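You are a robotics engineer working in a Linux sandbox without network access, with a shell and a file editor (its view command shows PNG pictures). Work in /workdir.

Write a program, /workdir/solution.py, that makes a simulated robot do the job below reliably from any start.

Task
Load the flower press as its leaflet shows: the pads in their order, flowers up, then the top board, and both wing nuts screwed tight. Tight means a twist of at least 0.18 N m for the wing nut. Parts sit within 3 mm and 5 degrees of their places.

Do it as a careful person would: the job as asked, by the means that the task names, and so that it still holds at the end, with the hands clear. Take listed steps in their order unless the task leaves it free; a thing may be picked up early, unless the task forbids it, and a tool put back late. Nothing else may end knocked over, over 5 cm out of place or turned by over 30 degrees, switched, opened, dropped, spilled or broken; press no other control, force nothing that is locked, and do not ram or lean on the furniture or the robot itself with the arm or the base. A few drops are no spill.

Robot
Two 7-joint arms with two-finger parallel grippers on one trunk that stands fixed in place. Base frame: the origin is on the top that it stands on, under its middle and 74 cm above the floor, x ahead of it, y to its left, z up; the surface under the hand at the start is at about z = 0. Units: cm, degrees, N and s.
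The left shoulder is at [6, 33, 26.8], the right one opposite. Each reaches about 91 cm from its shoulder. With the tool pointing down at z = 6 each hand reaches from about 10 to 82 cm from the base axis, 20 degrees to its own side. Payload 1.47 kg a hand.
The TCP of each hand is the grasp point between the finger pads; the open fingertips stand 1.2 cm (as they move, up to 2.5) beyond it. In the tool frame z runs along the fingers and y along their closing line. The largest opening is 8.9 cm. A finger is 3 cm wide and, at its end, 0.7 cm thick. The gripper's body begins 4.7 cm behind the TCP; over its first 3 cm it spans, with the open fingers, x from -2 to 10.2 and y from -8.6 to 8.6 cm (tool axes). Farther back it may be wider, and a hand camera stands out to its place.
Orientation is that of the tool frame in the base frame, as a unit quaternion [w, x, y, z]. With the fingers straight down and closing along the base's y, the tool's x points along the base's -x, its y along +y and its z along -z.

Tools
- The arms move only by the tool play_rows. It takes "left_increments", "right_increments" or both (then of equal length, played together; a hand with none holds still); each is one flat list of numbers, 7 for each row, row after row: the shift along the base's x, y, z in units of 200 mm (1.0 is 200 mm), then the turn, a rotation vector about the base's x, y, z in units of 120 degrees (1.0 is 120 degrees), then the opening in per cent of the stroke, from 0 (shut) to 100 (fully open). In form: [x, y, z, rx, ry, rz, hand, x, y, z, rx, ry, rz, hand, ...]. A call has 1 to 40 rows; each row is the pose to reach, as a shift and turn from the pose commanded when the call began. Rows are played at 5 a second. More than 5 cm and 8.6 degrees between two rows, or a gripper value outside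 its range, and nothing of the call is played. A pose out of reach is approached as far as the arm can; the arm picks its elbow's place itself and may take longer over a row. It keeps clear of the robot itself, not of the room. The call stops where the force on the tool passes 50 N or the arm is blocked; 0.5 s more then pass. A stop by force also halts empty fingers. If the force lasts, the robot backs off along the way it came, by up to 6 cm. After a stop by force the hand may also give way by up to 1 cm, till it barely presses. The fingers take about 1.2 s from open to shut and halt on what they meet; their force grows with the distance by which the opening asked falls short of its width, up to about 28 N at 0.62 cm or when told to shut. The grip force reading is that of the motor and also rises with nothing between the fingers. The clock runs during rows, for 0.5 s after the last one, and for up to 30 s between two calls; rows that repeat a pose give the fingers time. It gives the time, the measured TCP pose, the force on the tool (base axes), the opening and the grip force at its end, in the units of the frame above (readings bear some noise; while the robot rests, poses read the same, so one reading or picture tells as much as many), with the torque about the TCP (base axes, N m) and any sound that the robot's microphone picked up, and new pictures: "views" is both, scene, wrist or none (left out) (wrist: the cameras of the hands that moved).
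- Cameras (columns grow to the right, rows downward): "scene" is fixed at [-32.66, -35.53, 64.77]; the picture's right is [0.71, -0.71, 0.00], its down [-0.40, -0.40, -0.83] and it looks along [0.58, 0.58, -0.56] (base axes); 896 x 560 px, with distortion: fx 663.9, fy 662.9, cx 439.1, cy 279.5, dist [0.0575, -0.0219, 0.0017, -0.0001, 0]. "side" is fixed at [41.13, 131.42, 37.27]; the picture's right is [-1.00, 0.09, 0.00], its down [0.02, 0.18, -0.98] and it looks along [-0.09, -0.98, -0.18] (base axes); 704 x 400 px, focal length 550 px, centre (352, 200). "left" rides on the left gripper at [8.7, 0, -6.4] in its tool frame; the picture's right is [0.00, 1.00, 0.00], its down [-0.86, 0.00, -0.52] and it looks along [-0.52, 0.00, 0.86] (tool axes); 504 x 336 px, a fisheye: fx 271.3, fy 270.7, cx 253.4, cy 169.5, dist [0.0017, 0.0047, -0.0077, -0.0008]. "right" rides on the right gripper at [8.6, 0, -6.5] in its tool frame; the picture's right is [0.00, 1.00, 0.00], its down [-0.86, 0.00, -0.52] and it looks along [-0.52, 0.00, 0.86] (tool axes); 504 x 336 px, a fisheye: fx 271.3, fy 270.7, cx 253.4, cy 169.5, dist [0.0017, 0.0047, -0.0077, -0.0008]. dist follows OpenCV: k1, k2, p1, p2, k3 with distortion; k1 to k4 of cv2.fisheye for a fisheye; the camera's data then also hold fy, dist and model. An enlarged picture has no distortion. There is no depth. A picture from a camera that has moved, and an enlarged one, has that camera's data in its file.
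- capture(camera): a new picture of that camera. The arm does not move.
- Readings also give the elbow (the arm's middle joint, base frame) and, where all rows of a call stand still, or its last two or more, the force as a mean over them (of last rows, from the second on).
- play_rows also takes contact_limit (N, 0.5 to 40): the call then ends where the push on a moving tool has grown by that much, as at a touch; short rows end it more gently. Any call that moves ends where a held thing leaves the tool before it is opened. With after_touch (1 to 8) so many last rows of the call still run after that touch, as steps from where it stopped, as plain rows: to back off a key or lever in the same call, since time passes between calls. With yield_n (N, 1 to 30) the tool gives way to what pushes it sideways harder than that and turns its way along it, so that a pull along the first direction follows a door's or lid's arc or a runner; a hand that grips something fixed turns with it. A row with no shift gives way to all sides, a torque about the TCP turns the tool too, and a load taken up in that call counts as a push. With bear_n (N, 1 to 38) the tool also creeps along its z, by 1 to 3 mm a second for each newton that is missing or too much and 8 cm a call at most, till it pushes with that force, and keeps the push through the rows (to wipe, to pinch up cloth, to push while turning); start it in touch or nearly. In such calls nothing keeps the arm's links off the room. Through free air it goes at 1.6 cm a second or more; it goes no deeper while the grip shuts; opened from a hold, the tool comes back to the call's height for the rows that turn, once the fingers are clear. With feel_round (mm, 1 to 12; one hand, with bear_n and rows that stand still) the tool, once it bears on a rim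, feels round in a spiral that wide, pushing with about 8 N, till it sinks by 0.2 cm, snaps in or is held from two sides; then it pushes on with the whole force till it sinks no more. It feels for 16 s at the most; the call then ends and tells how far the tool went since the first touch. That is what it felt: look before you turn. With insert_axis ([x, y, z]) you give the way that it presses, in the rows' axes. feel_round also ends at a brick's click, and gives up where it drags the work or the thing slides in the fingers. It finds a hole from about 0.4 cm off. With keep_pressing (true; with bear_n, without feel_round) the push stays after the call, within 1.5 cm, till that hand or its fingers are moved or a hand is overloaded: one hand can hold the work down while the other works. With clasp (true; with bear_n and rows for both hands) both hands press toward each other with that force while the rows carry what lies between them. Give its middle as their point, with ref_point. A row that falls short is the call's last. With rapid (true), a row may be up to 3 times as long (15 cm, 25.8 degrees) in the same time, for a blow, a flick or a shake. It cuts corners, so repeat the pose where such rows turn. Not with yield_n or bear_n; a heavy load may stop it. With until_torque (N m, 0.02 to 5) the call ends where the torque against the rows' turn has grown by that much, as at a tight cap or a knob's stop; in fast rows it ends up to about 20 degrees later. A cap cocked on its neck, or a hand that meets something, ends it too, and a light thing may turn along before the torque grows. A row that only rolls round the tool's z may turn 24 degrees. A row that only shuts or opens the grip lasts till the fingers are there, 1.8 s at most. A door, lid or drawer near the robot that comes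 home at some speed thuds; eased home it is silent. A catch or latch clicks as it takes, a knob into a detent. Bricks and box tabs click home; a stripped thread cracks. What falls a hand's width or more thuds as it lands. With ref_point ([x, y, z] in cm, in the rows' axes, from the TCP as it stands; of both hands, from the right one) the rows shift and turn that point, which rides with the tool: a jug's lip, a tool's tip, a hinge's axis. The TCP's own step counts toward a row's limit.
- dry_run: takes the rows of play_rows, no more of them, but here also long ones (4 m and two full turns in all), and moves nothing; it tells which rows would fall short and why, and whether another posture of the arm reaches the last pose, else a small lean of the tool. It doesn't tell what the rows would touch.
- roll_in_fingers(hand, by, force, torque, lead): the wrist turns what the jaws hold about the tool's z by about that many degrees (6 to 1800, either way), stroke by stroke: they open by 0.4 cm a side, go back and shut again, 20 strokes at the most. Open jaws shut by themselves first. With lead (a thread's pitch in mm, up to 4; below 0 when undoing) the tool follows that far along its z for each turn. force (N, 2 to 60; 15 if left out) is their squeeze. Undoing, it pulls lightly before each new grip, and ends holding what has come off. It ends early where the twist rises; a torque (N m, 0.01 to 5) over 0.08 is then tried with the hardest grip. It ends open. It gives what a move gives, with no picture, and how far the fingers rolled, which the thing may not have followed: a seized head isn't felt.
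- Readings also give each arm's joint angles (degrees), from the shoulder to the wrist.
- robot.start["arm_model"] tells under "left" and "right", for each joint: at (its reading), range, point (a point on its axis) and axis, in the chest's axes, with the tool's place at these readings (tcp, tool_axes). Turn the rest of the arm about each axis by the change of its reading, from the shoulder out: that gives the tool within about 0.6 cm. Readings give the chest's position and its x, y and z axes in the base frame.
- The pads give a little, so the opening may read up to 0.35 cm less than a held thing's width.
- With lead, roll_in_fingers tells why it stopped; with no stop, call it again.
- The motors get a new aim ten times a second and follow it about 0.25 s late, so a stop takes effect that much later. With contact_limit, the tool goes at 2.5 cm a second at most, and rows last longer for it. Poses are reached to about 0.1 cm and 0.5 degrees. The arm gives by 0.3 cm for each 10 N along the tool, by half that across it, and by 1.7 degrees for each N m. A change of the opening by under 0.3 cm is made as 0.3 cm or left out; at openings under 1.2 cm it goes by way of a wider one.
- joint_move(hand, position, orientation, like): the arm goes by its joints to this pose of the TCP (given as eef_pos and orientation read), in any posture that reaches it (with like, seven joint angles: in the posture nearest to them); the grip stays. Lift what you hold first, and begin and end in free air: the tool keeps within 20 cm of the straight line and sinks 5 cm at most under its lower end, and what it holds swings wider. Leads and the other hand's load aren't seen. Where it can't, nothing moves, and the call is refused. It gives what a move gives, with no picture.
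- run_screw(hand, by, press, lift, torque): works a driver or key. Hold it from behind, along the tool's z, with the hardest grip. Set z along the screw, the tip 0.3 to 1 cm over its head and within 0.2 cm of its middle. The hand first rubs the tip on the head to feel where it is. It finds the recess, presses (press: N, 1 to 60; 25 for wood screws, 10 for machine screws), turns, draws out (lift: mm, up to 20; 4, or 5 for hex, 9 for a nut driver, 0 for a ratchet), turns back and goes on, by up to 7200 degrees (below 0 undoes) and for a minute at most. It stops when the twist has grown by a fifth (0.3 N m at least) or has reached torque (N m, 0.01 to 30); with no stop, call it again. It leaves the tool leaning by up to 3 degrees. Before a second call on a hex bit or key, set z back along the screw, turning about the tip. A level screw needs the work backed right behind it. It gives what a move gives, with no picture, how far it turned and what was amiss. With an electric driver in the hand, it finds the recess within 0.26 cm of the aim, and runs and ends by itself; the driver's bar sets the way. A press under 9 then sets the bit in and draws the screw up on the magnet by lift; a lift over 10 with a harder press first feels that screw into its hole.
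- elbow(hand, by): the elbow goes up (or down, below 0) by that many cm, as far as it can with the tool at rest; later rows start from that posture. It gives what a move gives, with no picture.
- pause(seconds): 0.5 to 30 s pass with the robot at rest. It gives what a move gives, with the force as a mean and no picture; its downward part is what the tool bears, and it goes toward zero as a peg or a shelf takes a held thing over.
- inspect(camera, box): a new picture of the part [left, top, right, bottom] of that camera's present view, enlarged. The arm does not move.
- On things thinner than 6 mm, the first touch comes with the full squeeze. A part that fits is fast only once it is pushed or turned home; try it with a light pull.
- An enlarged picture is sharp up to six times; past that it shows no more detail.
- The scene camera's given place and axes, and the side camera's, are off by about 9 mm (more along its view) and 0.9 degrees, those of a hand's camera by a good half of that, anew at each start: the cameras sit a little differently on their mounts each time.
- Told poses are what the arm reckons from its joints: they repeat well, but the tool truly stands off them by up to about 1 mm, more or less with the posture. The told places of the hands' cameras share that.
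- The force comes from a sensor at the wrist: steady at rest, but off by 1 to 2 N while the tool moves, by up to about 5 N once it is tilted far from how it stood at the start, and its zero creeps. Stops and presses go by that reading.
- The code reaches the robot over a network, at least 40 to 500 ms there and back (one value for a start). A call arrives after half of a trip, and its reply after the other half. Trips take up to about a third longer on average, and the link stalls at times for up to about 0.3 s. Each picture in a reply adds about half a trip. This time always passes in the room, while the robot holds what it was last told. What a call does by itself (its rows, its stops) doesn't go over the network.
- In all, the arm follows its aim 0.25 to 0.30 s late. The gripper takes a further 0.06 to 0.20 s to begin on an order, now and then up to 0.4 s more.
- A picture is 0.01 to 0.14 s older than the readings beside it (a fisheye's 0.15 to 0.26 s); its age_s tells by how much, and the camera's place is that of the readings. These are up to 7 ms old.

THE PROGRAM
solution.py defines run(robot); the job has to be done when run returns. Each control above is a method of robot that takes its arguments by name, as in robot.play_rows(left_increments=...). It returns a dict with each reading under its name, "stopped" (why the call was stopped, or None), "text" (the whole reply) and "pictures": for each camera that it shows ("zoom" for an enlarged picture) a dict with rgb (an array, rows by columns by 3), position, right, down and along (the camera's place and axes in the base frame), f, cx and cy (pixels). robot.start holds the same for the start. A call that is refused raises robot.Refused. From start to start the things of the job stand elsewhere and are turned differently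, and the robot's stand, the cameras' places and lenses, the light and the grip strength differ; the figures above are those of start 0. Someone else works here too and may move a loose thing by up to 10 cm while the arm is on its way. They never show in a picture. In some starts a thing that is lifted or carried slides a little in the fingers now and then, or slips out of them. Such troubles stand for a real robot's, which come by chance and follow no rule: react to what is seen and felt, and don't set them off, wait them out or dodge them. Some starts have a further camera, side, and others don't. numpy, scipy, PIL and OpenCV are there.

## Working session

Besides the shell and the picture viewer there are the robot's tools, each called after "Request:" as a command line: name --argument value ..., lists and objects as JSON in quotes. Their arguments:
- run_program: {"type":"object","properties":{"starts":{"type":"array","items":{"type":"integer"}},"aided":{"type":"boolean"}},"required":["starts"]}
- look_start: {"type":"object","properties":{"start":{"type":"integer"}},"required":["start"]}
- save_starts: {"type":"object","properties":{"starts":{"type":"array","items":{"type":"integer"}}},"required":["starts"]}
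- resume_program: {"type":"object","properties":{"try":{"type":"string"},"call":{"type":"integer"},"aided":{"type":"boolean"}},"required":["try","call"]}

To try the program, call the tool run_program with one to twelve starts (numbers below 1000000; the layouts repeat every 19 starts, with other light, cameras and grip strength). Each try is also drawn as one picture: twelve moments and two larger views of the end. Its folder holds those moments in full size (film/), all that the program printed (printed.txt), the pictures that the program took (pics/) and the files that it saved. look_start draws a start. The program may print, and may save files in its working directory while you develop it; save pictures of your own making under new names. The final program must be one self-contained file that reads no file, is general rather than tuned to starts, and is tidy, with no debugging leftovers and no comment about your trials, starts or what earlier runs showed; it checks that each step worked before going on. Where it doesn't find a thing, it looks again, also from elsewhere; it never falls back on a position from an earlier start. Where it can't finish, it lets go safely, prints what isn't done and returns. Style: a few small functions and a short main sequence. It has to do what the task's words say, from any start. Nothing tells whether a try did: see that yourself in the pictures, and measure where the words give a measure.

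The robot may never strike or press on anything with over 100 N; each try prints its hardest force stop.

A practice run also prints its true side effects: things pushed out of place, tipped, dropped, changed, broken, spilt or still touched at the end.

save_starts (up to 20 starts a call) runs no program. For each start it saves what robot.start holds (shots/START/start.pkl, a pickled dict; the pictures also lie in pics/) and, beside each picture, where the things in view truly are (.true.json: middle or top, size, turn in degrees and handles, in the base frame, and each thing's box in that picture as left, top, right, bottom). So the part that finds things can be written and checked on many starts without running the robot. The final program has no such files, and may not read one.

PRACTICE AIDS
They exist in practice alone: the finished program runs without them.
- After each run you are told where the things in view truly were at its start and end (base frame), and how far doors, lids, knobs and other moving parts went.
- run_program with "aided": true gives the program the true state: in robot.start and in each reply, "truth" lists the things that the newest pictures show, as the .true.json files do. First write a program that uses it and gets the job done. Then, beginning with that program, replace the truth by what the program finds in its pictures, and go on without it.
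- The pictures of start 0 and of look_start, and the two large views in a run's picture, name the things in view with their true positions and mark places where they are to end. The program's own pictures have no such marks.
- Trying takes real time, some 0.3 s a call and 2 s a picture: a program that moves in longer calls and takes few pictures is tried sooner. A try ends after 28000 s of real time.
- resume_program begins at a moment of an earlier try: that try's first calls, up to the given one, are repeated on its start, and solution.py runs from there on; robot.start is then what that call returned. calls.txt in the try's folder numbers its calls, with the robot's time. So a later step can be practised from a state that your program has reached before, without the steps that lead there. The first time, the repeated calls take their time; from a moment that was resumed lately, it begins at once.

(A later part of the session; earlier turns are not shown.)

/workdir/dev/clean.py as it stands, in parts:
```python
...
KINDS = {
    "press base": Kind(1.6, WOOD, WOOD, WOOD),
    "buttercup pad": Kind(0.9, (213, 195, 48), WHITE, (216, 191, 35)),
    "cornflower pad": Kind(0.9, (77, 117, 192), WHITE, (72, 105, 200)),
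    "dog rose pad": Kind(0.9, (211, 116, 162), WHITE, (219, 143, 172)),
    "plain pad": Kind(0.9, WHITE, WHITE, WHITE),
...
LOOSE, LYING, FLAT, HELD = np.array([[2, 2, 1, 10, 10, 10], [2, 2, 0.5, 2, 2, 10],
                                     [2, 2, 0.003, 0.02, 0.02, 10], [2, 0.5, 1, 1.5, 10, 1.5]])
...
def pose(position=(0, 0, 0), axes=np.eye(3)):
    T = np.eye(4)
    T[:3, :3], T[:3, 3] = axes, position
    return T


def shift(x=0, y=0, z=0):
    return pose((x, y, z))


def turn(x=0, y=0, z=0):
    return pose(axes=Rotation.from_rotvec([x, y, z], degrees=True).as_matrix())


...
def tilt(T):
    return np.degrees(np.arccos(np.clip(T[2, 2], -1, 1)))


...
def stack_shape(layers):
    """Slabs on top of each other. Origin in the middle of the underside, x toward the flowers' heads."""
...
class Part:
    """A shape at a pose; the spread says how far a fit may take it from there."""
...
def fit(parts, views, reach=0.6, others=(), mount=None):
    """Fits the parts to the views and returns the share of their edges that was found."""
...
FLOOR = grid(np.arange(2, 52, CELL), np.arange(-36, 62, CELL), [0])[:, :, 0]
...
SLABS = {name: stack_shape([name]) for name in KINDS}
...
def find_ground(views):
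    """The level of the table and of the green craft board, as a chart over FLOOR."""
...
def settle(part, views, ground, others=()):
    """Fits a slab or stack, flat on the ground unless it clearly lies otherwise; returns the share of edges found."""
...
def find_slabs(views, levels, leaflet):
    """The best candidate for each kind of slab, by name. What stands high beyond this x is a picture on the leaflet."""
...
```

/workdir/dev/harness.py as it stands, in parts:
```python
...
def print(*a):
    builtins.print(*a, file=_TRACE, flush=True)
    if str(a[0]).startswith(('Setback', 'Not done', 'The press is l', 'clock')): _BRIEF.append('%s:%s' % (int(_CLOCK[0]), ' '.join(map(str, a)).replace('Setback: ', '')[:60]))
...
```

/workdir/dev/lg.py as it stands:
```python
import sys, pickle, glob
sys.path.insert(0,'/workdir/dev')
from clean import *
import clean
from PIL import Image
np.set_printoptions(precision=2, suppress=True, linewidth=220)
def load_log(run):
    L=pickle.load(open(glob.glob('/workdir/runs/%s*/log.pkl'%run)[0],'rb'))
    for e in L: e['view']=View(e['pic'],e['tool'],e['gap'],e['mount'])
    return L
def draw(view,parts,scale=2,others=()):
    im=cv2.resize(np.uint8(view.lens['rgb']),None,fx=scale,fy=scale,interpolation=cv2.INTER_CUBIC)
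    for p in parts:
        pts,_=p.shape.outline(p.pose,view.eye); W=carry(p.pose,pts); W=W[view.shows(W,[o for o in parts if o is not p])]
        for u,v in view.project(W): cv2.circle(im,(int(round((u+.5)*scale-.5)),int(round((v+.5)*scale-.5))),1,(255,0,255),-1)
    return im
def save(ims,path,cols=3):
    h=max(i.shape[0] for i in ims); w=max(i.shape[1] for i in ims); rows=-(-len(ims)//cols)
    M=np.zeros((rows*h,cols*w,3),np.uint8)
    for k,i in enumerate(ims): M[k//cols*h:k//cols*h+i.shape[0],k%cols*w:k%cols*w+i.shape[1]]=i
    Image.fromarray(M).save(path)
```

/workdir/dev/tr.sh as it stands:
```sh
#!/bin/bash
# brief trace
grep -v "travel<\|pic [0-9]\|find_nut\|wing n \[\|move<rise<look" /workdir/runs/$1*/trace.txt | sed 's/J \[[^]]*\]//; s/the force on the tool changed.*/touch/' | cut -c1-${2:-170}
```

Request:
resume_program --try "019_start60" --call 207 --aided true

```text
start 60: the program ran to its end; ended at 1279 s after 419 calls; force stops 0; side effects: none; picture: runs/031_start60/film.png
truly, at the start (base frame, cm): press base middle [14.7, 12.4, 4.7], turned 127.0 degrees; buttercup pad middle [33.3, 9.4, 1.3], turned 2.0 degrees; cornflower pad middle [32.5, 36.4, 1.3], turned 2.0 degrees; dog rose pad middle [33.1, 18.4, 1.3], turned 2.0 degrees; plain pad middle [32.8, 27.4, 1.3], turned 2.0 degrees; top board middle [34.5, -9.4, 1.1], turned -113.0 degrees; wing nut middle [15.8, -12.0, 1.1], turned -110.0 degrees; wing nut middle [22.0, -3.6, 1.9], turned -174.0 degrees; leaflet middle [55.1, 17.9, 13.3], turned -89.0 degrees; craft board middle [28.1, 18.6, 0.4], turned -88.0 degrees; welcome sign middle [61.7, -21.4, 2.5], turned -90.0 degrees
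truly, at the end (base frame, cm): press base middle [32.0, -24.7, 4.0], turned -175.0 degrees; buttercup pad middle [32.1, -24.8, 2.0], turned 5.0 degrees; cornflower pad middle [32.1, -24.7, 2.9], turned 5.0 degrees; dog rose pad middle [32.1, -24.8, 3.8], turned 5.0 degrees; plain pad middle [32.1, -24.6, 4.7], turned 5.0 degrees; top board middle [31.9, -23.7, 7.9], turned 5.0 degrees; wing nut middle [15.8, -12.0, 1.1], turned -110.0 degrees; wing nut middle [22.0, -3.6, 1.9], turned -174.0 degrees; welcome sign middle [61.7, -21.4, 2.5], turned -90.0 degrees; ironing basket middle [51.7, -51.1, 4.5], turned 0.0 degrees
405:the press is not to be seen as it should be | 453:the press is not to be seen as it should be | 506:the press is not to be seen as it should be | 559:the press is not to be seen as it should be | 596:the press is not to be seen as it should be | ... | 1275:the fingers missed the top board | 1279:Not done:  False | 1279:clock 1279.0 cpu 317
```

```bash
cd /workdir; for r in $(ls runs | tail -2); do echo == $r; dev/tr.sh $r 150 | grep -v "press \[\|grip<\|move<" | head -50; done
```

```text
== 030_start57
{'start': 57, 'layers': 5, 'press': (28.0, -23.1, 0, -61), 'mount': [-0.5007, 0.1883, -0.5082, -0.0043, 0.2348, -0.0444], 'dy': 3.5, 'go': 1}
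332.5 find_tumbled [18.6s] top bo [ 36.39 -19.29   0.67] y122 t180 err [0.09 0.01 0.07] y-0.4 t180
364.4 survey [29.3s] mount [-0.5   0.19 -0.51 -0.    0.23 -0.04] layers 5
      top bo [ 36.39 -19.29   0.67] y122 t180 err [0.09 0.01 0.07] y-0.4 t180
364.4 plan [0.1s] top board none
364.4 plan [4.6s] top board left grasp [  -0.     -0.     -1.38    0.   -180.     -0.  ] w5.6 goal [34.    7.    2.03] y90 t180
376.5 look_again [0.1s] top bo [ 36.36 -19.27   0.6 ] y122 t180 F err [ 0.06  0.03 -0.  ] y-0.4 t180
   . 381.7 l feel<approach<pick<relocate [ 36.42 -19.23   5.63] yaw -58 lean 0 F [0.4 0.  0.1] Mz 0.01 gap 6.97   
   . 383.6 l feel<pick<relocate<set_aside [ 36.38 -19.24   2.6 ] yaw -58 lean 0 F [0.4 0.  0.3] Mz 0.01 gap 6.97   
   . 392.9 l feel<put<relocate<set_aside [34.03  6.98  3.84] yaw 270 lean 0 F [0.4 0.3 0.8] Mz 0.02 gap 5.61  row 18 (left hand): touch
395.9 load [5.3s] ==> False {'name': 'top board'}
431.6 find_tumbled [12.8s] top bo [34.07  6.9   1.45] y90 t180 err [0.07 0.   0.05] y-0.2 t180
457.1 survey [25.3s] mount [-0.5   0.19 -0.51 -0.    0.23 -0.04] layers 5
      top bo [34.07  6.9   1.45] y90 t180 err [0.07 0.   0.05] y-0.2 t180
457.1 plan [0.1s] top board none
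457.1 plan [4.8s] top board left grasp [ -8.94  -0.    -1.45 152.65  -0.   -95.39] w5.6 goal [34.   7.   8.2] y-90 t55
473.6 look_again [0.1s] top bo [34.04  6.95  1.4 ] y90 t180 F err [0.04 0.05 0.  ] y-0.1 t180
   . 478.5 l feel<approach<pick<relocate [34.01 -4.72  4.72] yaw 90 lean 64 F [0.4 0.  0.3] Mz 0.06 gap 6.97   
   . 480.7 l feel<pick<relocate<set_aside [34.03 -1.99  3.38] yaw 90 lean 64 F [0.4 0.2 0.1] Mz 0.07 gap 6.97   
   . 496.6 l feel<put<relocate<set_aside [34.04 13.29 14.76] yaw 90 lean 61 F [ 0.2  0.1 -0.5] Mz -0.01 gap 5.61  row 28 (left hand): touch
499.0 load [5.7s] ==> False {'name': 'top board'}
544.4 survey [11.3s] mount [-0.5   0.19 -0.51 -0.    0.23 -0.04] layers 5
      top bo [34.02 11.27  1.41] y89 t0 err [ 0.12 -0.03  0.01] y-0.3 t0
544.4 plan [0.5s] top board left grasp [ 0.    0.    2.28 -0.    0.    0.  ] w5.6 goal [ 28.15 -23.1    5.2 ] y-61 t0
553.0 look_again [0.1s] top bo [34.08 11.27  1.4 ] y89 t0 F err [ 0.18 -0.03  0.  ] y-0.4 t0
   . 557.2 l feel<approach<pick<load [34.07 11.31  6.05] yaw 89 lean 0 F [0.4 0.  0.1] Mz 0.00 gap 7.04   
   . 559.1 l feel<pick<load [34.06 11.32  3.1 ] yaw 89 lean 0 F [0.5 0.  0.1] Mz 0.00 gap 7.04   
   . 572.3 l feel<lower_onto<thread_slab [ 28.05 -23.2    7.5 ] yaw -61 lean 0 F [0.1 0.5 1.4] Mz 0.00 gap 5.61  row 10 (left hand): touch
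577.2 load [1.4s] ==> True {'name': 'top board'}
Not done:  True
clock 577.2 cpu 79
== 031_start60
{'start': 60, 'layers': 5, 'press': (32.14, -24.62, 0, 5), 'mount': [-0.7031, -0.1865, -0.5844, -0.0931, 0.1654, -0.0187], 'go': 1}
405.6 find_tumbled [14.2s] top bo [ 31.45 -24.25   8.57] y5 t100 err [-0.45 -0.55  0.67] y-0.4 t58
Setback: the press is not to be seen as it should be
Setback: the press is not to be seen as it should be
506.7 find_tumbled [18.4s] top bo [ 32.01 -23.55   7.95] y5 t54 err [0.11 0.15 0.05] y-0.5 t58
Setback: the press is not to be seen as it should be
Setback: the press is not to be seen as it should be
Setback: the press is not to be seen as it should be
647.7 find_tumbled [18.6s] top bo [ 32.08 -23.69   7.9 ] y5 t58 err [0.18 0.01 0.  ] y0.3 t58
680.2 survey [31.1s] mount [-0.7  -0.19 -0.58 -0.09  0.17 -0.02] layers 5
      top bo [ 32.08 -23.69   7.9 ] y5 t58 err [0.18 0.01 0.  ] y0.3 t58
680.2 plan [0.1s] top board none
680.2 plan [0.4s] top board none
680.2 plan [0.1s] top board left grasp [-0.02 -2.84  2.4  57.68  2.44 -5.  ] w0.0 goal [ 32.12 -16.2    7.58] y5 t58
691.3 look_again [0.1s] top bo [ 31.99 -23.71   7.33] y5 t56 err [ 0.09 -0.01 -0.57] y0.3 t58
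   . 693.5 l feel<approach<drag<relocate [ 32.04 -23.81  13.69] yaw -0 lean 1 F [-0.1  0.2  0.7] Mz 0.01 gap 0.00   
   . 695.4 l feel<drag<relocate<set_aside [ 32.07 -23.84  11.89] yaw -0 lean 1 F [0.3 0.5 1.3] Mz 0.01 gap 0.00  row 6 (left hand): touch
   . 700.3 l drag<relocate<set_aside<load [ 32.15 -15.84  10.29] yaw -0 lean 0 F [ 0.3 -0.1  0.4] Mz 0.01 gap 0.00   
702.7 load [1.3s] ==> False {'name': 'top board'}
747.7 find_tumbled [19.7s] top bo [ 32.08 -23.61   7.86] y5 t57 err [ 0.18  0.09 -0.04] y-0.1 t58
782.0 survey [34.7s] mount [-0.7  -0.19 -0.58 -0.09  0.17 -0.02] layers 5
      top bo [ 32.08 -23.61   7.86] y5 t57 err [ 0.18  0.09 -0.04] y-0.1 t58
782.0 plan [0.1s] top board none
782.0 plan [0.4s] top board none
782.0 plan [0.1s] top board left grasp [-0.02 -2.9   2.5  56.79  2.09 -4.65] w0.0 goal [ 32.12 -16.11   7.53] y5 t57
791.6 look_again [0.1s] top bo [ 32.02 -23.67   7.23] y5 t56 err [ 0.12  0.03 -0.67] y-0.1 t58
   . 793.9 l feel<approach<drag<relocate [ 32.03 -23.83  13.77] yaw -0 lean 1 F [0.2 0.  0.4] Mz 0.00 gap 0.00   
   . 795.8 l feel<drag<relocate<set_aside [ 32.09 -23.84  11.87] yaw -0 lean 1 F [0.3 0.7 1.1] Mz 0.00 gap 0.00  row 6 (left hand): touch
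   . 800.7 l drag<relocate<set_aside<load [ 32.14 -15.71  10.39] yaw -0 lean 0 F [-0.1  0.   0.4] Mz 0.00 gap 0.00   
803.1 load [1.3s] ==> False {'name': 'top board'}
848.2 find_tumbled [16.9s] top bo [ 32.04 -23.63   7.95] y5 t58 err [0.14 0.07 0.05] y-0.0 t58
879.4 survey [28.9s] mount [-0.7  -0.19 -0.58 -0.09  0.17 -0.02] layers 5
      top bo [ 32.04 -23.63   7.95] y5 t58 err [0.14 0.07 0.05] y-0.0 t58
879.4 plan [0.1s] top board none
879.4 plan [0.4s] top board none
879.4 plan [0.1s] top board left grasp [-0.01 -2.93  2.46 57.49  2.37 -4.62] w0.0 goal [ 32.08 -16.13   7.62] y5 t58
888.6 look_again [0.1s] top bo [ 32.   -23.67   7.27] y5 t56 err [ 0.1   0.03 -0.63] y-0.2 t58
   . 891.0 l feel<approach<drag<relocate [ 32.05 -23.82  13.79] yaw -0 lean 2 F [0.  0.2 0.3] Mz 0.00 gap 0.00   
   . 893.1 l feel<drag<relocate<set_aside [ 32.05 -23.88  11.87] yaw -0 lean 1 F [0.4 0.  2.1] Mz 0.00 gap 0.00  row 7 (left hand): touch
   . 898.0 l drag<relocate<set_aside<load [ 32.05 -15.77  10.47] yaw -0 lean 0 F [0.1 0.1 0.4] Mz 0.00 gap 0.00   
900.4 load [1.3s] ==> False {'name': 'top board'}
945.6 find_tumbled [17.9s] top bo [ 32.05 -23.64   7.86] y5 t57 err [ 0.15  0.06 -0.04] y0.0 t58
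Setback: the press is not to be seen as it should be
1017.6 find_tumbled [18.8s] top bo [ 32.03 -23.64   7.92] y5 t57 err [0.13 0.06 0.02] y-0.2 t58
1052.5 survey [34.4s] mount [-0.7  -0.19 -0.58 -0.09  0.17 -0.02] layers 5
      top bo [ 32.03 -23.64   7.92] y5 t57 err [0.13 0.06 0.02] y-0.2 t58
1052.5 plan [0.2s] top board none
1052.5 plan [0.4s] top board none
1052.5 plan [0.1s] top board left grasp [-0.01 -2.91  2.46 57.39  2.33 -4.46] w0.0 goal [ 32.07 -16.14   7.6 ] y5 t57
1063.8 look_again [0.1s] top bo [ 32.03 -23.66   7.24] y5 t56 err [ 0.13  0.04 -0.66] y-0.1 t58
```

```bash
cd /workdir/dev; cat > t62.py <<'E'
from lg import *
import time
L=load_log('031_start60')
idx=[i for i,e in enumerate(L) if e['tag'].startswith('look<survey') and (i==0 or not L[i-1]['tag'].startswith('look<survey'))]
layers=list(KINDS)[:5]; P=shift(32.14,-24.62)@turn(z=5)
true=Part('top board',SLABS['top board'],shift(32.03,-23.65,7.9)@turn(z=5)@turn(x=-58)@shift(z=-0.6))
ims=[]
for i in idx[:6]:
    j=i
    while j<len(L) and j-i<7 and (L[j]['tag'].startswith('look<survey') and j-i<5 or 'find_dropped' in L[j]['tag']): j+=1
    views=[e['view'] for e in L[i:j]]; ground=find_ground(views[:5])
    sl=find_slabs(views[:5],{1.6,5.2},FLOOR[ground>0,0].max())
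    print(i,j-i,[(k,p.middle,round(tilt(p.pose))) for k,p in sl.items()])
    press=Part('press',stack_shape(layers),P,FLAT)
    print('   true slab share %.2f'%fit([true],views,0.3),true.middle,tilt(true.pose),'press share %.2f'%settle(press,views,ground,[true]),press.pose[:3,3],press.spread is FLAT)
    if j-i==7 and len(ims)<4: ims+=[draw(v,[true,press],1.3) for v in views[-2:]]
save(ims,'/workdir/v/a.png',2)
E
python3 t62.py
```

```text
0 7 [('press base', array([ 30.59, -24.84,   7.13]), 3)]
   true slab share 0.90 [ 32.09 -23.69   7.84] 57.46810463818485 press share 0.93 [ 32.22 -25.21  -0.68] False
7 5 [('press base', array([ 30.24, -25.67,   4.81]), 2), ('top board', array([49.58,  6.55,  1.59]), 12)]
   true slab share 0.94 [ 32.05 -23.79   7.77] 57.210245393994114 press share 0.70 [ 32.27 -24.08   0.  ] True
19 5 [('press base', array([ 30.03, -27.52,   4.09]), 7), ('top board', array([48.94,  7.83,  1.76]), 5)]
   true slab share 0.92 [ 32.1  -23.73   7.81] 56.18620649995254 press share 0.70 [ 32.24 -25.2    0.  ] True
39 7 [('press base', array([ 30.1 , -28.83,   3.02]), 13)]
   true slab share 0.87 [ 32.08 -23.61   7.86] 56.81470047825949 press share 0.60 [ 32.13 -24.55  -0.  ] True
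49 7 []
   true slab share 0.83 [ 32.03 -23.63   7.95] 57.539673497147376 press share 0.64 [ 32.16 -24.6   -0.  ] True
59 7 [('press base', array([ 30.77, -24.52,   7.38]), 2)]
   true slab share 0.85 [ 32.06 -23.64   7.86] 57.39987646150371 press share 0.86 [ 32.22 -25.17  -0.67] False
```

View /workdir/v/a.png

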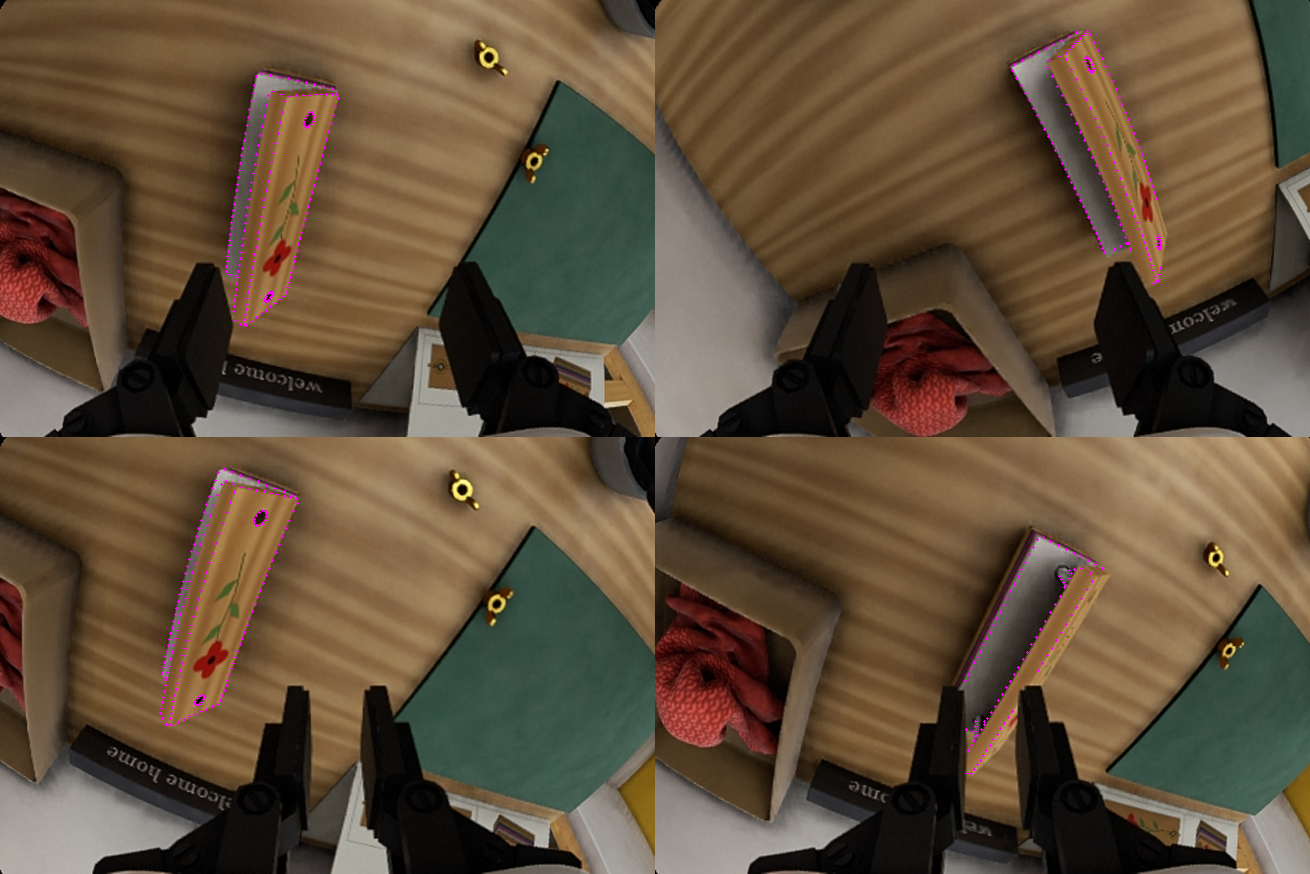

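```bash
cd /workdir/dev && wc -l p*.py && cat p1_geo.py p2_see.py
```

```text
  222 p1_geo.py
  143 p2_see.py
  226 p3_find.py
  174 p4_arm.py
  472 p5_job.py
   18 preset.py
 1255 total
"""Loads a flower press: four pads in the leaflet's order, the top board, then both wing nuts.

The left hand does the work. The right hand fetches what lies too near the left arm, and holds the
press while a nut is tightened. Units are cm, degrees and N; poses are 4 x 4 matrices.
"""
from collections import namedtuple
from contextlib import suppress
from functools import partial
from itertools import product
from operator import itemgetter

import cv2
import numpy as np
from numpy.linalg import inv, norm
from scipy.ndimage import median_filter
from scipy.spatial.transform import Rotation

LENGTH, WIDTH, HOLE, BOLT_TIP, MAT_HEIGHT = 18.0, 5.6, 7.4, 8.0, 0.8
WHITE, WOOD = (222, 220, 214), (192, 156, 96)
Kind = namedtuple("Kind", "thickness body face petal")
KINDS = {
    "press base": Kind(1.6, WOOD, WOOD, WOOD),
    "buttercup pad": Kind(0.9, (213, 195, 48), WHITE, (216, 191, 35)),
    "cornflower pad": Kind(0.9, (77, 117, 192), WHITE, (72, 105, 200)),
    "dog rose pad": Kind(0.9, (211, 116, 162), WHITE, (219, 143, 172)),
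    "plain pad": Kind(0.9, WHITE, WHITE, WHITE),
    "top board": Kind(1.2, WOOD, WOOD, (178, 42, 34)),
}
BASE, *ORDER = KINDS
LOOSE, LYING, FLAT, HELD = np.array([[2, 2, 1, 10, 10, 10], [2, 2, 0.5, 2, 2, 10],
                                     [2, 2, 0.003, 0.02, 0.02, 10], [2, 0.5, 1, 1.5, 10, 1.5]])


class Setback(Exception):
    """A step did not work out."""


def need(condition, trouble):
    if not condition:
        raise Setback(trouble)


# ---------------------------------------------------------------- geometry

def pose(position=(0, 0, 0), axes=np.eye(3)):
    T = np.eye(4)
    T[:3, :3], T[:3, 3] = axes, position
    return T


def shift(x=0, y=0, z=0):
    return pose((x, y, z))


def turn(x=0, y=0, z=0):
    return pose(axes=Rotation.from_rotvec([x, y, z], degrees=True).as_matrix())


def facing(yaw, lean=0):
    """The tool pointing down, with its camera toward the yaw and raised by the lean."""
    return turn(z=yaw) @ turn(x=180) @ turn(y=lean)


def raised(T, z):
    return shift(z=max(0, z - T[2, 3])) @ T


def twist(T):
    return np.r_[T[:3, 3], Rotation.from_matrix(T[:3, :3]).as_rotvec(degrees=True)]


def carry(T, points):
    return np.asarray(points) @ T[:3, :3].T + T[:3, 3]


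def apart(A, B):
    return norm(A[:3, 3] - B[:3, 3])


def offset(A, B):
    """The shift and the turn that lead from pose A to pose B, in the base's axes."""
    return np.r_[B[:3, 3] - A[:3, 3], twist(B @ inv(A))[3:]]


def heading(vector):
    return np.degrees(np.arctan2(vector[1], vector[0]))


def tilt(T):
    return np.degrees(np.arccos(np.clip(T[2, 2], -1, 1)))


def wrap(angle):
    return (angle + 180) % 360 - 180


def grid(*axes):
    return np.stack(np.meshgrid(*axes, indexing="ij"), -1).astype(float)


def rectangle(length, width):
    return np.array([[1, 1], [-1, 1], [-1, -1], [1, -1]]) * [length / 2, width / 2]


def circle(radius, x=0, corners=24):
    angles = np.linspace(0, 2 * np.pi, corners, endpoint=False)
    return np.c_[x + radius * np.cos(angles), radius * np.sin(angles)]


class Shape:
    """Convex solids, with sample points on their edges and on the lines drawn on them."""

    def __init__(self, spacing):
        self.spacing, self.solids, self.edges = spacing, [], np.zeros((0, 5, 3))

    def edge(self, a, b, face, other, sharp=True, T=np.eye(4)):
        count = max(1, round(norm(b - a) / self.spacing))
        points = carry(T, a + np.outer((np.arange(count) + 0.5) / count, b - a))
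        vectors = np.array([(b - a) / norm(b - a), face, other]) @ T[:3, :3].T
        self.edges = np.r_[self.edges, [[point, *vectors, [sharp] * 3] for point in points]]

    def marking(self, outline, z, up=1):
        corners = np.c_[outline, np.full(len(outline), z)]
        for a, b in zip(corners, np.roll(corners, -1, 0)):
            self.edge(a, b, (0, 0, up), (0, 0, up))
        return self

    def prism(self, outline, low, high, T=np.eye(4), rims=True):
        up = np.array([0, 0, 1.0])
        corners = np.c_[outline, np.zeros(len(outline))]
        sides = np.cross(np.roll(corners, -1, 0) - corners, up)
        sides /= norm(sides, axis=1, keepdims=True)
        for a, b, side, last in zip(corners, np.roll(corners, -1, 0), sides, np.roll(sides, 1, 0)):
            self.edge(a + low * up, a + high * up, side, last, side @ last < 0.1, T)
            for z, face in ((low, -up), (high, up)) if rims else ():
                self.edge(a + z * up, b + z * up, side, face, True, T)
        normals = np.r_[sides, [up, -up]]
        self.solids.append(np.c_[normals, np.r_[-(sides * corners).sum(1), -high, low]] @ inv(T))
        return self

    def entry(self, eye, points):
        """At what share of the way from the eye to each point the shape begins, else 1; in the shape's frame."""
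        first = np.ones(len(points))
        for planes in self.solids:
            rate = (points - eye) @ planes[:, :3].T
            at = -(planes[:, :3] @ eye + planes[:, 3] + 0.02) / np.where(rate == 0, 1e-9, rate)
            enter, leave = np.where(rate < 0, at, 0).max(1), np.where(rate >= 0, at, 1).min(1)
            first = np.minimum(first, np.where(enter < leave, enter, 1))
        return first

    def outline(self, T, eye):
        """The points and directions of the edges that show from the eye, in the shape's frame."""
        eye = carry(inv(T), eye)
        points, directions, face, other, sharp = self.edges.transpose(1, 0, 2)
        slants = ((eye - points) * [face, other]).sum(2) / norm(eye - points, axis=1)
        shown = np.where(sharp[:, 0], slants.max(0) > 0.25, slants.prod(0) < 0)
        shown[shown] = self.entry(eye, points[shown]) == 1
        return points[shown], directions[shown]


def stack_height(layers):
    return sum(KINDS[name].thickness for name in layers)


def stack_shape(layers):
    """Slabs on top of each other. Origin in the middle of the underside, x toward the flowers' heads."""
    top = stack_height(layers)
    shape = Shape(0.6).prism(rectangle(LENGTH, WIDTH), 0, top)
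    if KINDS[layers[-1]].body != KINDS[layers[-1]].face:
        shape.marking(rectangle(12.0, 5.0), top)
    for x in (-HOLE, HOLE):
        if layers[0] == BASE:
            shape.prism(circle(0.4, x), top, BOLT_TIP - 0.3, rims=False).marking(circle(0.3, x, 12), BOLT_TIP)
        else:
            shape.marking(circle(0.5, x, 12), top).marking(circle(0.5, x, 12), 0, -1)
    return shape


def nut_shape():
    """Origin in the middle of the underside, x along the wings."""
    shape = Shape(0.2).prism(circle(0.88), 0, 1.08).marking(circle(0.44), 1.08).marking(circle(0.44), 0, -1)
    wing = np.array([[0.73, 0.29], [1.36, 0.64], [1.9, 1.48], [1.75, 2.07], [1.51, 2.16], [1.12, 2.11], [0.68, 1.08]])
    for side in (0, 180):
        shape.prism(wing, -0.175, 0.175, turn(z=side) @ turn(x=90))
    return shape


def finger_reach(gap):
    """How far the fingertips stand beyond the TCP."""
    return np.sqrt(30.25 - (gap / 2 - 0.87) ** 2) - 2.99


def finger_shape(gap):
    shape = Shape(9)
    for side in (-1, 1):
        for thickness, end in ((1.0, finger_reach(gap) + 0.1), (2.6, finger_reach(gap) - 2.4)):
            shape.prism(rectangle(3.3, thickness) + [0, side * (gap + thickness - 0.1) / 2], -6, end, rims=False)
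    return shape


def grounded(shape, T, z):
    """The pose T, raised or lowered till the shape's lowest point is at z."""
    return shift(z=z - carry(T, shape.edges[:, 0])[:, 2].min()) @ T


class Part:
    """A shape at a pose; the spread says how far a fit may take it from there."""

    def __init__(self, name, shape, T, spread=LOOSE):
        self.name, self.shape, self.pose, self.spread = name, shape, T, spread

    @property
    def points(self):
        return carry(self.pose, self.shape.edges[:, 0])

    @property
    def middle(self):
        return self.points.mean(0)

    def entry(self, eye, points):
        return self.shape.entry(carry(inv(self.pose), eye), carry(inv(self.pose), points))


# ---------------------------------------------------------------- seeing

MOUNT = np.array([0.3, 0.3, 0.3, 0.5, 0.5, 0.5])
Match = namedtuple("Match", "view part points pixels normals weights")


class View:
    """A picture of a hand camera. The mount is that camera's measured offset, in the tool's axes."""

    def __init__(self, picture, tool, gap, mount):
        self.lens, self.tool, self.mount, self.fingers = picture, tool, mount, finger_shape(gap)
        self.image = cv2.GaussianBlur(np.float32(picture["rgb"]), (0, 0), 0.7)
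        axes = Rotation.from_matrix(np.array([picture[k] for k in ("right", "down", "along")]).T)
        self.told = inv(tool) @ pose(picture["position"], axes.as_matrix())

    @property
    def eye(self):
        return carry(self.tool, self.told[:3, 3] + self.mount[:3])

    def project(self, points):
        lens = self.lens
        local = (points - self.eye) @ (self.tool @ turn(*self.mount[3:]) @ self.told)[:3, :3]
        scale = 1 / np.maximum(local[..., 2], 1e-3)
        if lens.get("model") == "fisheye":
            off = norm(local[..., :2], axis=-1) + 1e-9
            angle = np.arctan2(off, local[..., 2])
            scale = angle * np.polyval([*lens["dist"][::-1], 1], np.minimum(angle, 1.2) ** 2) / off
        return local[..., :2] * scale[..., None] * [lens["f"], lens.get("fy", lens["f"])] + [lens["cx"], lens["cy"]]

    def shows(self, points, parts=()):
        pixels = self.project(points)
        shown = ((pixels > 3) & (pixels < np.array(self.image.shape[1::-1]) - 4)).all(-1)
        for part in (Part("fingers", self.fingers, self.tool), *parts):
            shown[shown] = part.entry(self.eye, points[shown]) == 1
        return shown

    def sample(self, pixels):
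        return cv2.remap(self.image, np.float32(pixels), None, cv2.INTER_LINEAR, borderMode=cv2.BORDER_REPLICATE)

    def colours(self, points):
        return self.sample(self.project(points).reshape(-1, points.shape[-2], 2)).reshape(points.shape)

    def onto(self, points, z):
        """Where the lines of sight through the points meet the level z."""
        rays = points - self.eye
        return self.eye + rays * (z - self.eye[2]) / rays[..., 2:]


def match(view, part, reach, others=()):
    """Looks for a step in colour across each edge of the part, within reach (cm) of where it should be."""
    points, directions = part.shape.outline(part.pose, view.eye)
    shown = view.shows(carry(part.pose, points), [other for other in others if other is not part])
    points, directions = points[shown], directions[shown]
    if len(points) < 8:
        return Match(view, part, points[:0], np.zeros((0, 2)), np.zeros((0, 2)), np.zeros(0))
    pixels = view.project(carry(part.pose, points))
    along = view.project(carry(part.pose, points + 0.01 * directions)) - pixels
    along /= norm(along, axis=1, keepdims=True) + 1e-12
    normals = along[:, ::-1] * [1, -1]
    reach = max(1.5, reach * view.lens["f"] / norm(part.pose[:3, 3] - view.eye))
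    steps = np.arange(-round(reach) * 2 - 4, round(reach) * 2 + 5) / 2
    lines = pixels[:, None] + steps[:, None] * normals[:, None]
    profile = sum(view.sample(lines + k * along[:, None]) for k in (-1, 0, 1)) / 3
    slope = norm(profile[:, 2:] - profile[:, :-2], axis=2)
    left, middle, right = slope[:, :-2], slope[:, 1:-1], slope[:, 2:]
    peaks = np.sqrt(middle) * (middle > left) * (middle >= right) * np.exp(-(steps[2:-2] / reach) ** 2)
    best = np.arange(len(points)), peaks.argmax(1)
    fine = (right - left)[best] / np.maximum((2 * middle - left - right)[best], 1e-6) / 4
    found = pixels + (steps[2:-2][best[1]] + np.clip(fine, -0.25, 0.25))[:, None] * normals
    return Match(view, part, points, found, normals, np.clip(middle[best] / 8 - 0.3, 0, 1) * (peaks[best] > 0))


def misses(m):
    return ((m.pixels - m.view.project(carry(m.part.pose, m.points))) * m.normals).sum(1)


def solve(matches, priors, tolerance, mount=None):
    """Moves the parts, and the camera's mount if it is given, so that their edges meet the matches."""
    slots = {part: slice(6 * i, 6 * i + 6) for i, part in enumerate(priors)}
    stiffness = 1 / np.r_[np.ravel([part.spread for part in priors]), MOUNT if mount is not None else MOUNT * 1e-6] ** 2
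    for _ in range(4):
        offsets = [twist(inv(prior) @ part.pose) for part, prior in priors.items()]
        H, g = np.diag(stiffness), -stiffness * np.r_[np.ravel(offsets), np.zeros(6) if mount is None else mount]
        for m in matches:
            world, error = carry(m.part.pose, m.points), misses(m)
            moved = m.view.project(world[:, None] + 0.01 * np.eye(3)) - m.view.project(world)[:, None]
            rate = 100 * (moved * m.normals[:, None]).sum(2)
            J = np.zeros((len(error), len(g)))
            for slot, T, origin, sign in ((slots.get(m.part), m.part.pose, m.part.pose[:3, 3], 1),
                                          (slice(-6, None), m.view.tool, m.view.eye, -1)):
                if slot:
                    J[:, slot] = sign * np.c_[rate @ T[:3, :3], np.radians(np.cross(world - origin, rate)) @ T[:3, :3]]
            scale = np.maximum(0.6, tolerance * norm(rate, axis=1))
            weights = m.weights / (1 + (error / scale) ** 2) ** 2 / scale ** 2 / 4
            H, g = H + J.T @ (weights[:, None] * J), g + J.T @ (weights * error)
        step = np.linalg.solve(H, g)
        for part, slot in slots.items():
            part.pose = part.pose @ pose(step[slot][:3]) @ turn(*step[slot][3:])
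        if mount is not None:
            mount += step[-6:]


def fit(parts, views, reach=0.6, others=(), mount=None):
    """Fits the parts to the views and returns the share of their edges that was found."""
    priors = {part: part.pose for part in parts}
    for near in reach * np.array([1, 0.7, 0.45, 0.25, 0.12]):
        matches = [match(view, part, near, [*parts, *others]) for view in views for part in parts]
        solve(matches, priors, near / 2, mount)
    found = np.concatenate([m.weights * (abs(misses(m)) < max(1, m.view.lens["f"] / 500)) for m in matches])
    return found.sum() / max(len(found), 40)


def ranked(options):
    return sorted(options, key=itemgetter(0), reverse=True)


def search(view, shape, poses, radius, cell, keep):
    """Slides the shape, in each of the poses, over the view as seen from above; returns the best places."""
    centre, span = poses[0][:3, 3], round(radius / cell)
    margin = round(norm(shape.edges[:, 0], axis=1).max() * 1.6 / cell)
    axis = np.arange(-span - margin, span + margin + 1) * cell
    floor = centre + grid(axis, axis, [0])[:, :, 0]
    image, shown = view.colours(floor), view.shows(floor)
    dx, dy = (cv2.Sobel(image, -1, *order) / 8 for order in ((0, 1), (1, 0)))
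    responses = []
    for angle in np.radians(np.arange(0, 180, 15)):
        across = norm(dy * np.cos(angle) - dx * np.sin(angle), axis=2)
        along = norm(dx * np.cos(angle) + dy * np.sin(angle), axis=2)
        sharp = np.clip((across - 2 * along - 1) / 8, 0, 1)
        sharp = cv2.GaussianBlur(cv2.dilate(np.float32(sharp), np.ones((3, 3))), (0, 0), 0.7)
        responses.append(np.where(shown, sharp, np.float32(0.35)))
    found = []
    for T in poses:
        points, directions = shape.outline(T, view.eye)
        a, b = (view.onto(carry(T, points + k * directions), centre[2])[:, :2] for k in (0, 0.01))
        cells = np.clip(np.round((a - centre[:2]) / cell).astype(int) + margin, 0, 2 * margin)
        bins = np.round(heading((b - a).T) / 15).astype(int) % 12
        score = sum(responses[k][i:i + 2 * span + 1, j:j + 2 * span + 1] for k, (i, j) in zip(bins, cells)) / len(a)
        for i, j in np.argwhere((score == cv2.dilate(score, np.ones((15, 15)))) & (score > 0.4)):
            found.append((score[i, j], shift((i - span) * cell, (j - span) * cell) @ T))
    return ranked(found)[:keep]
```

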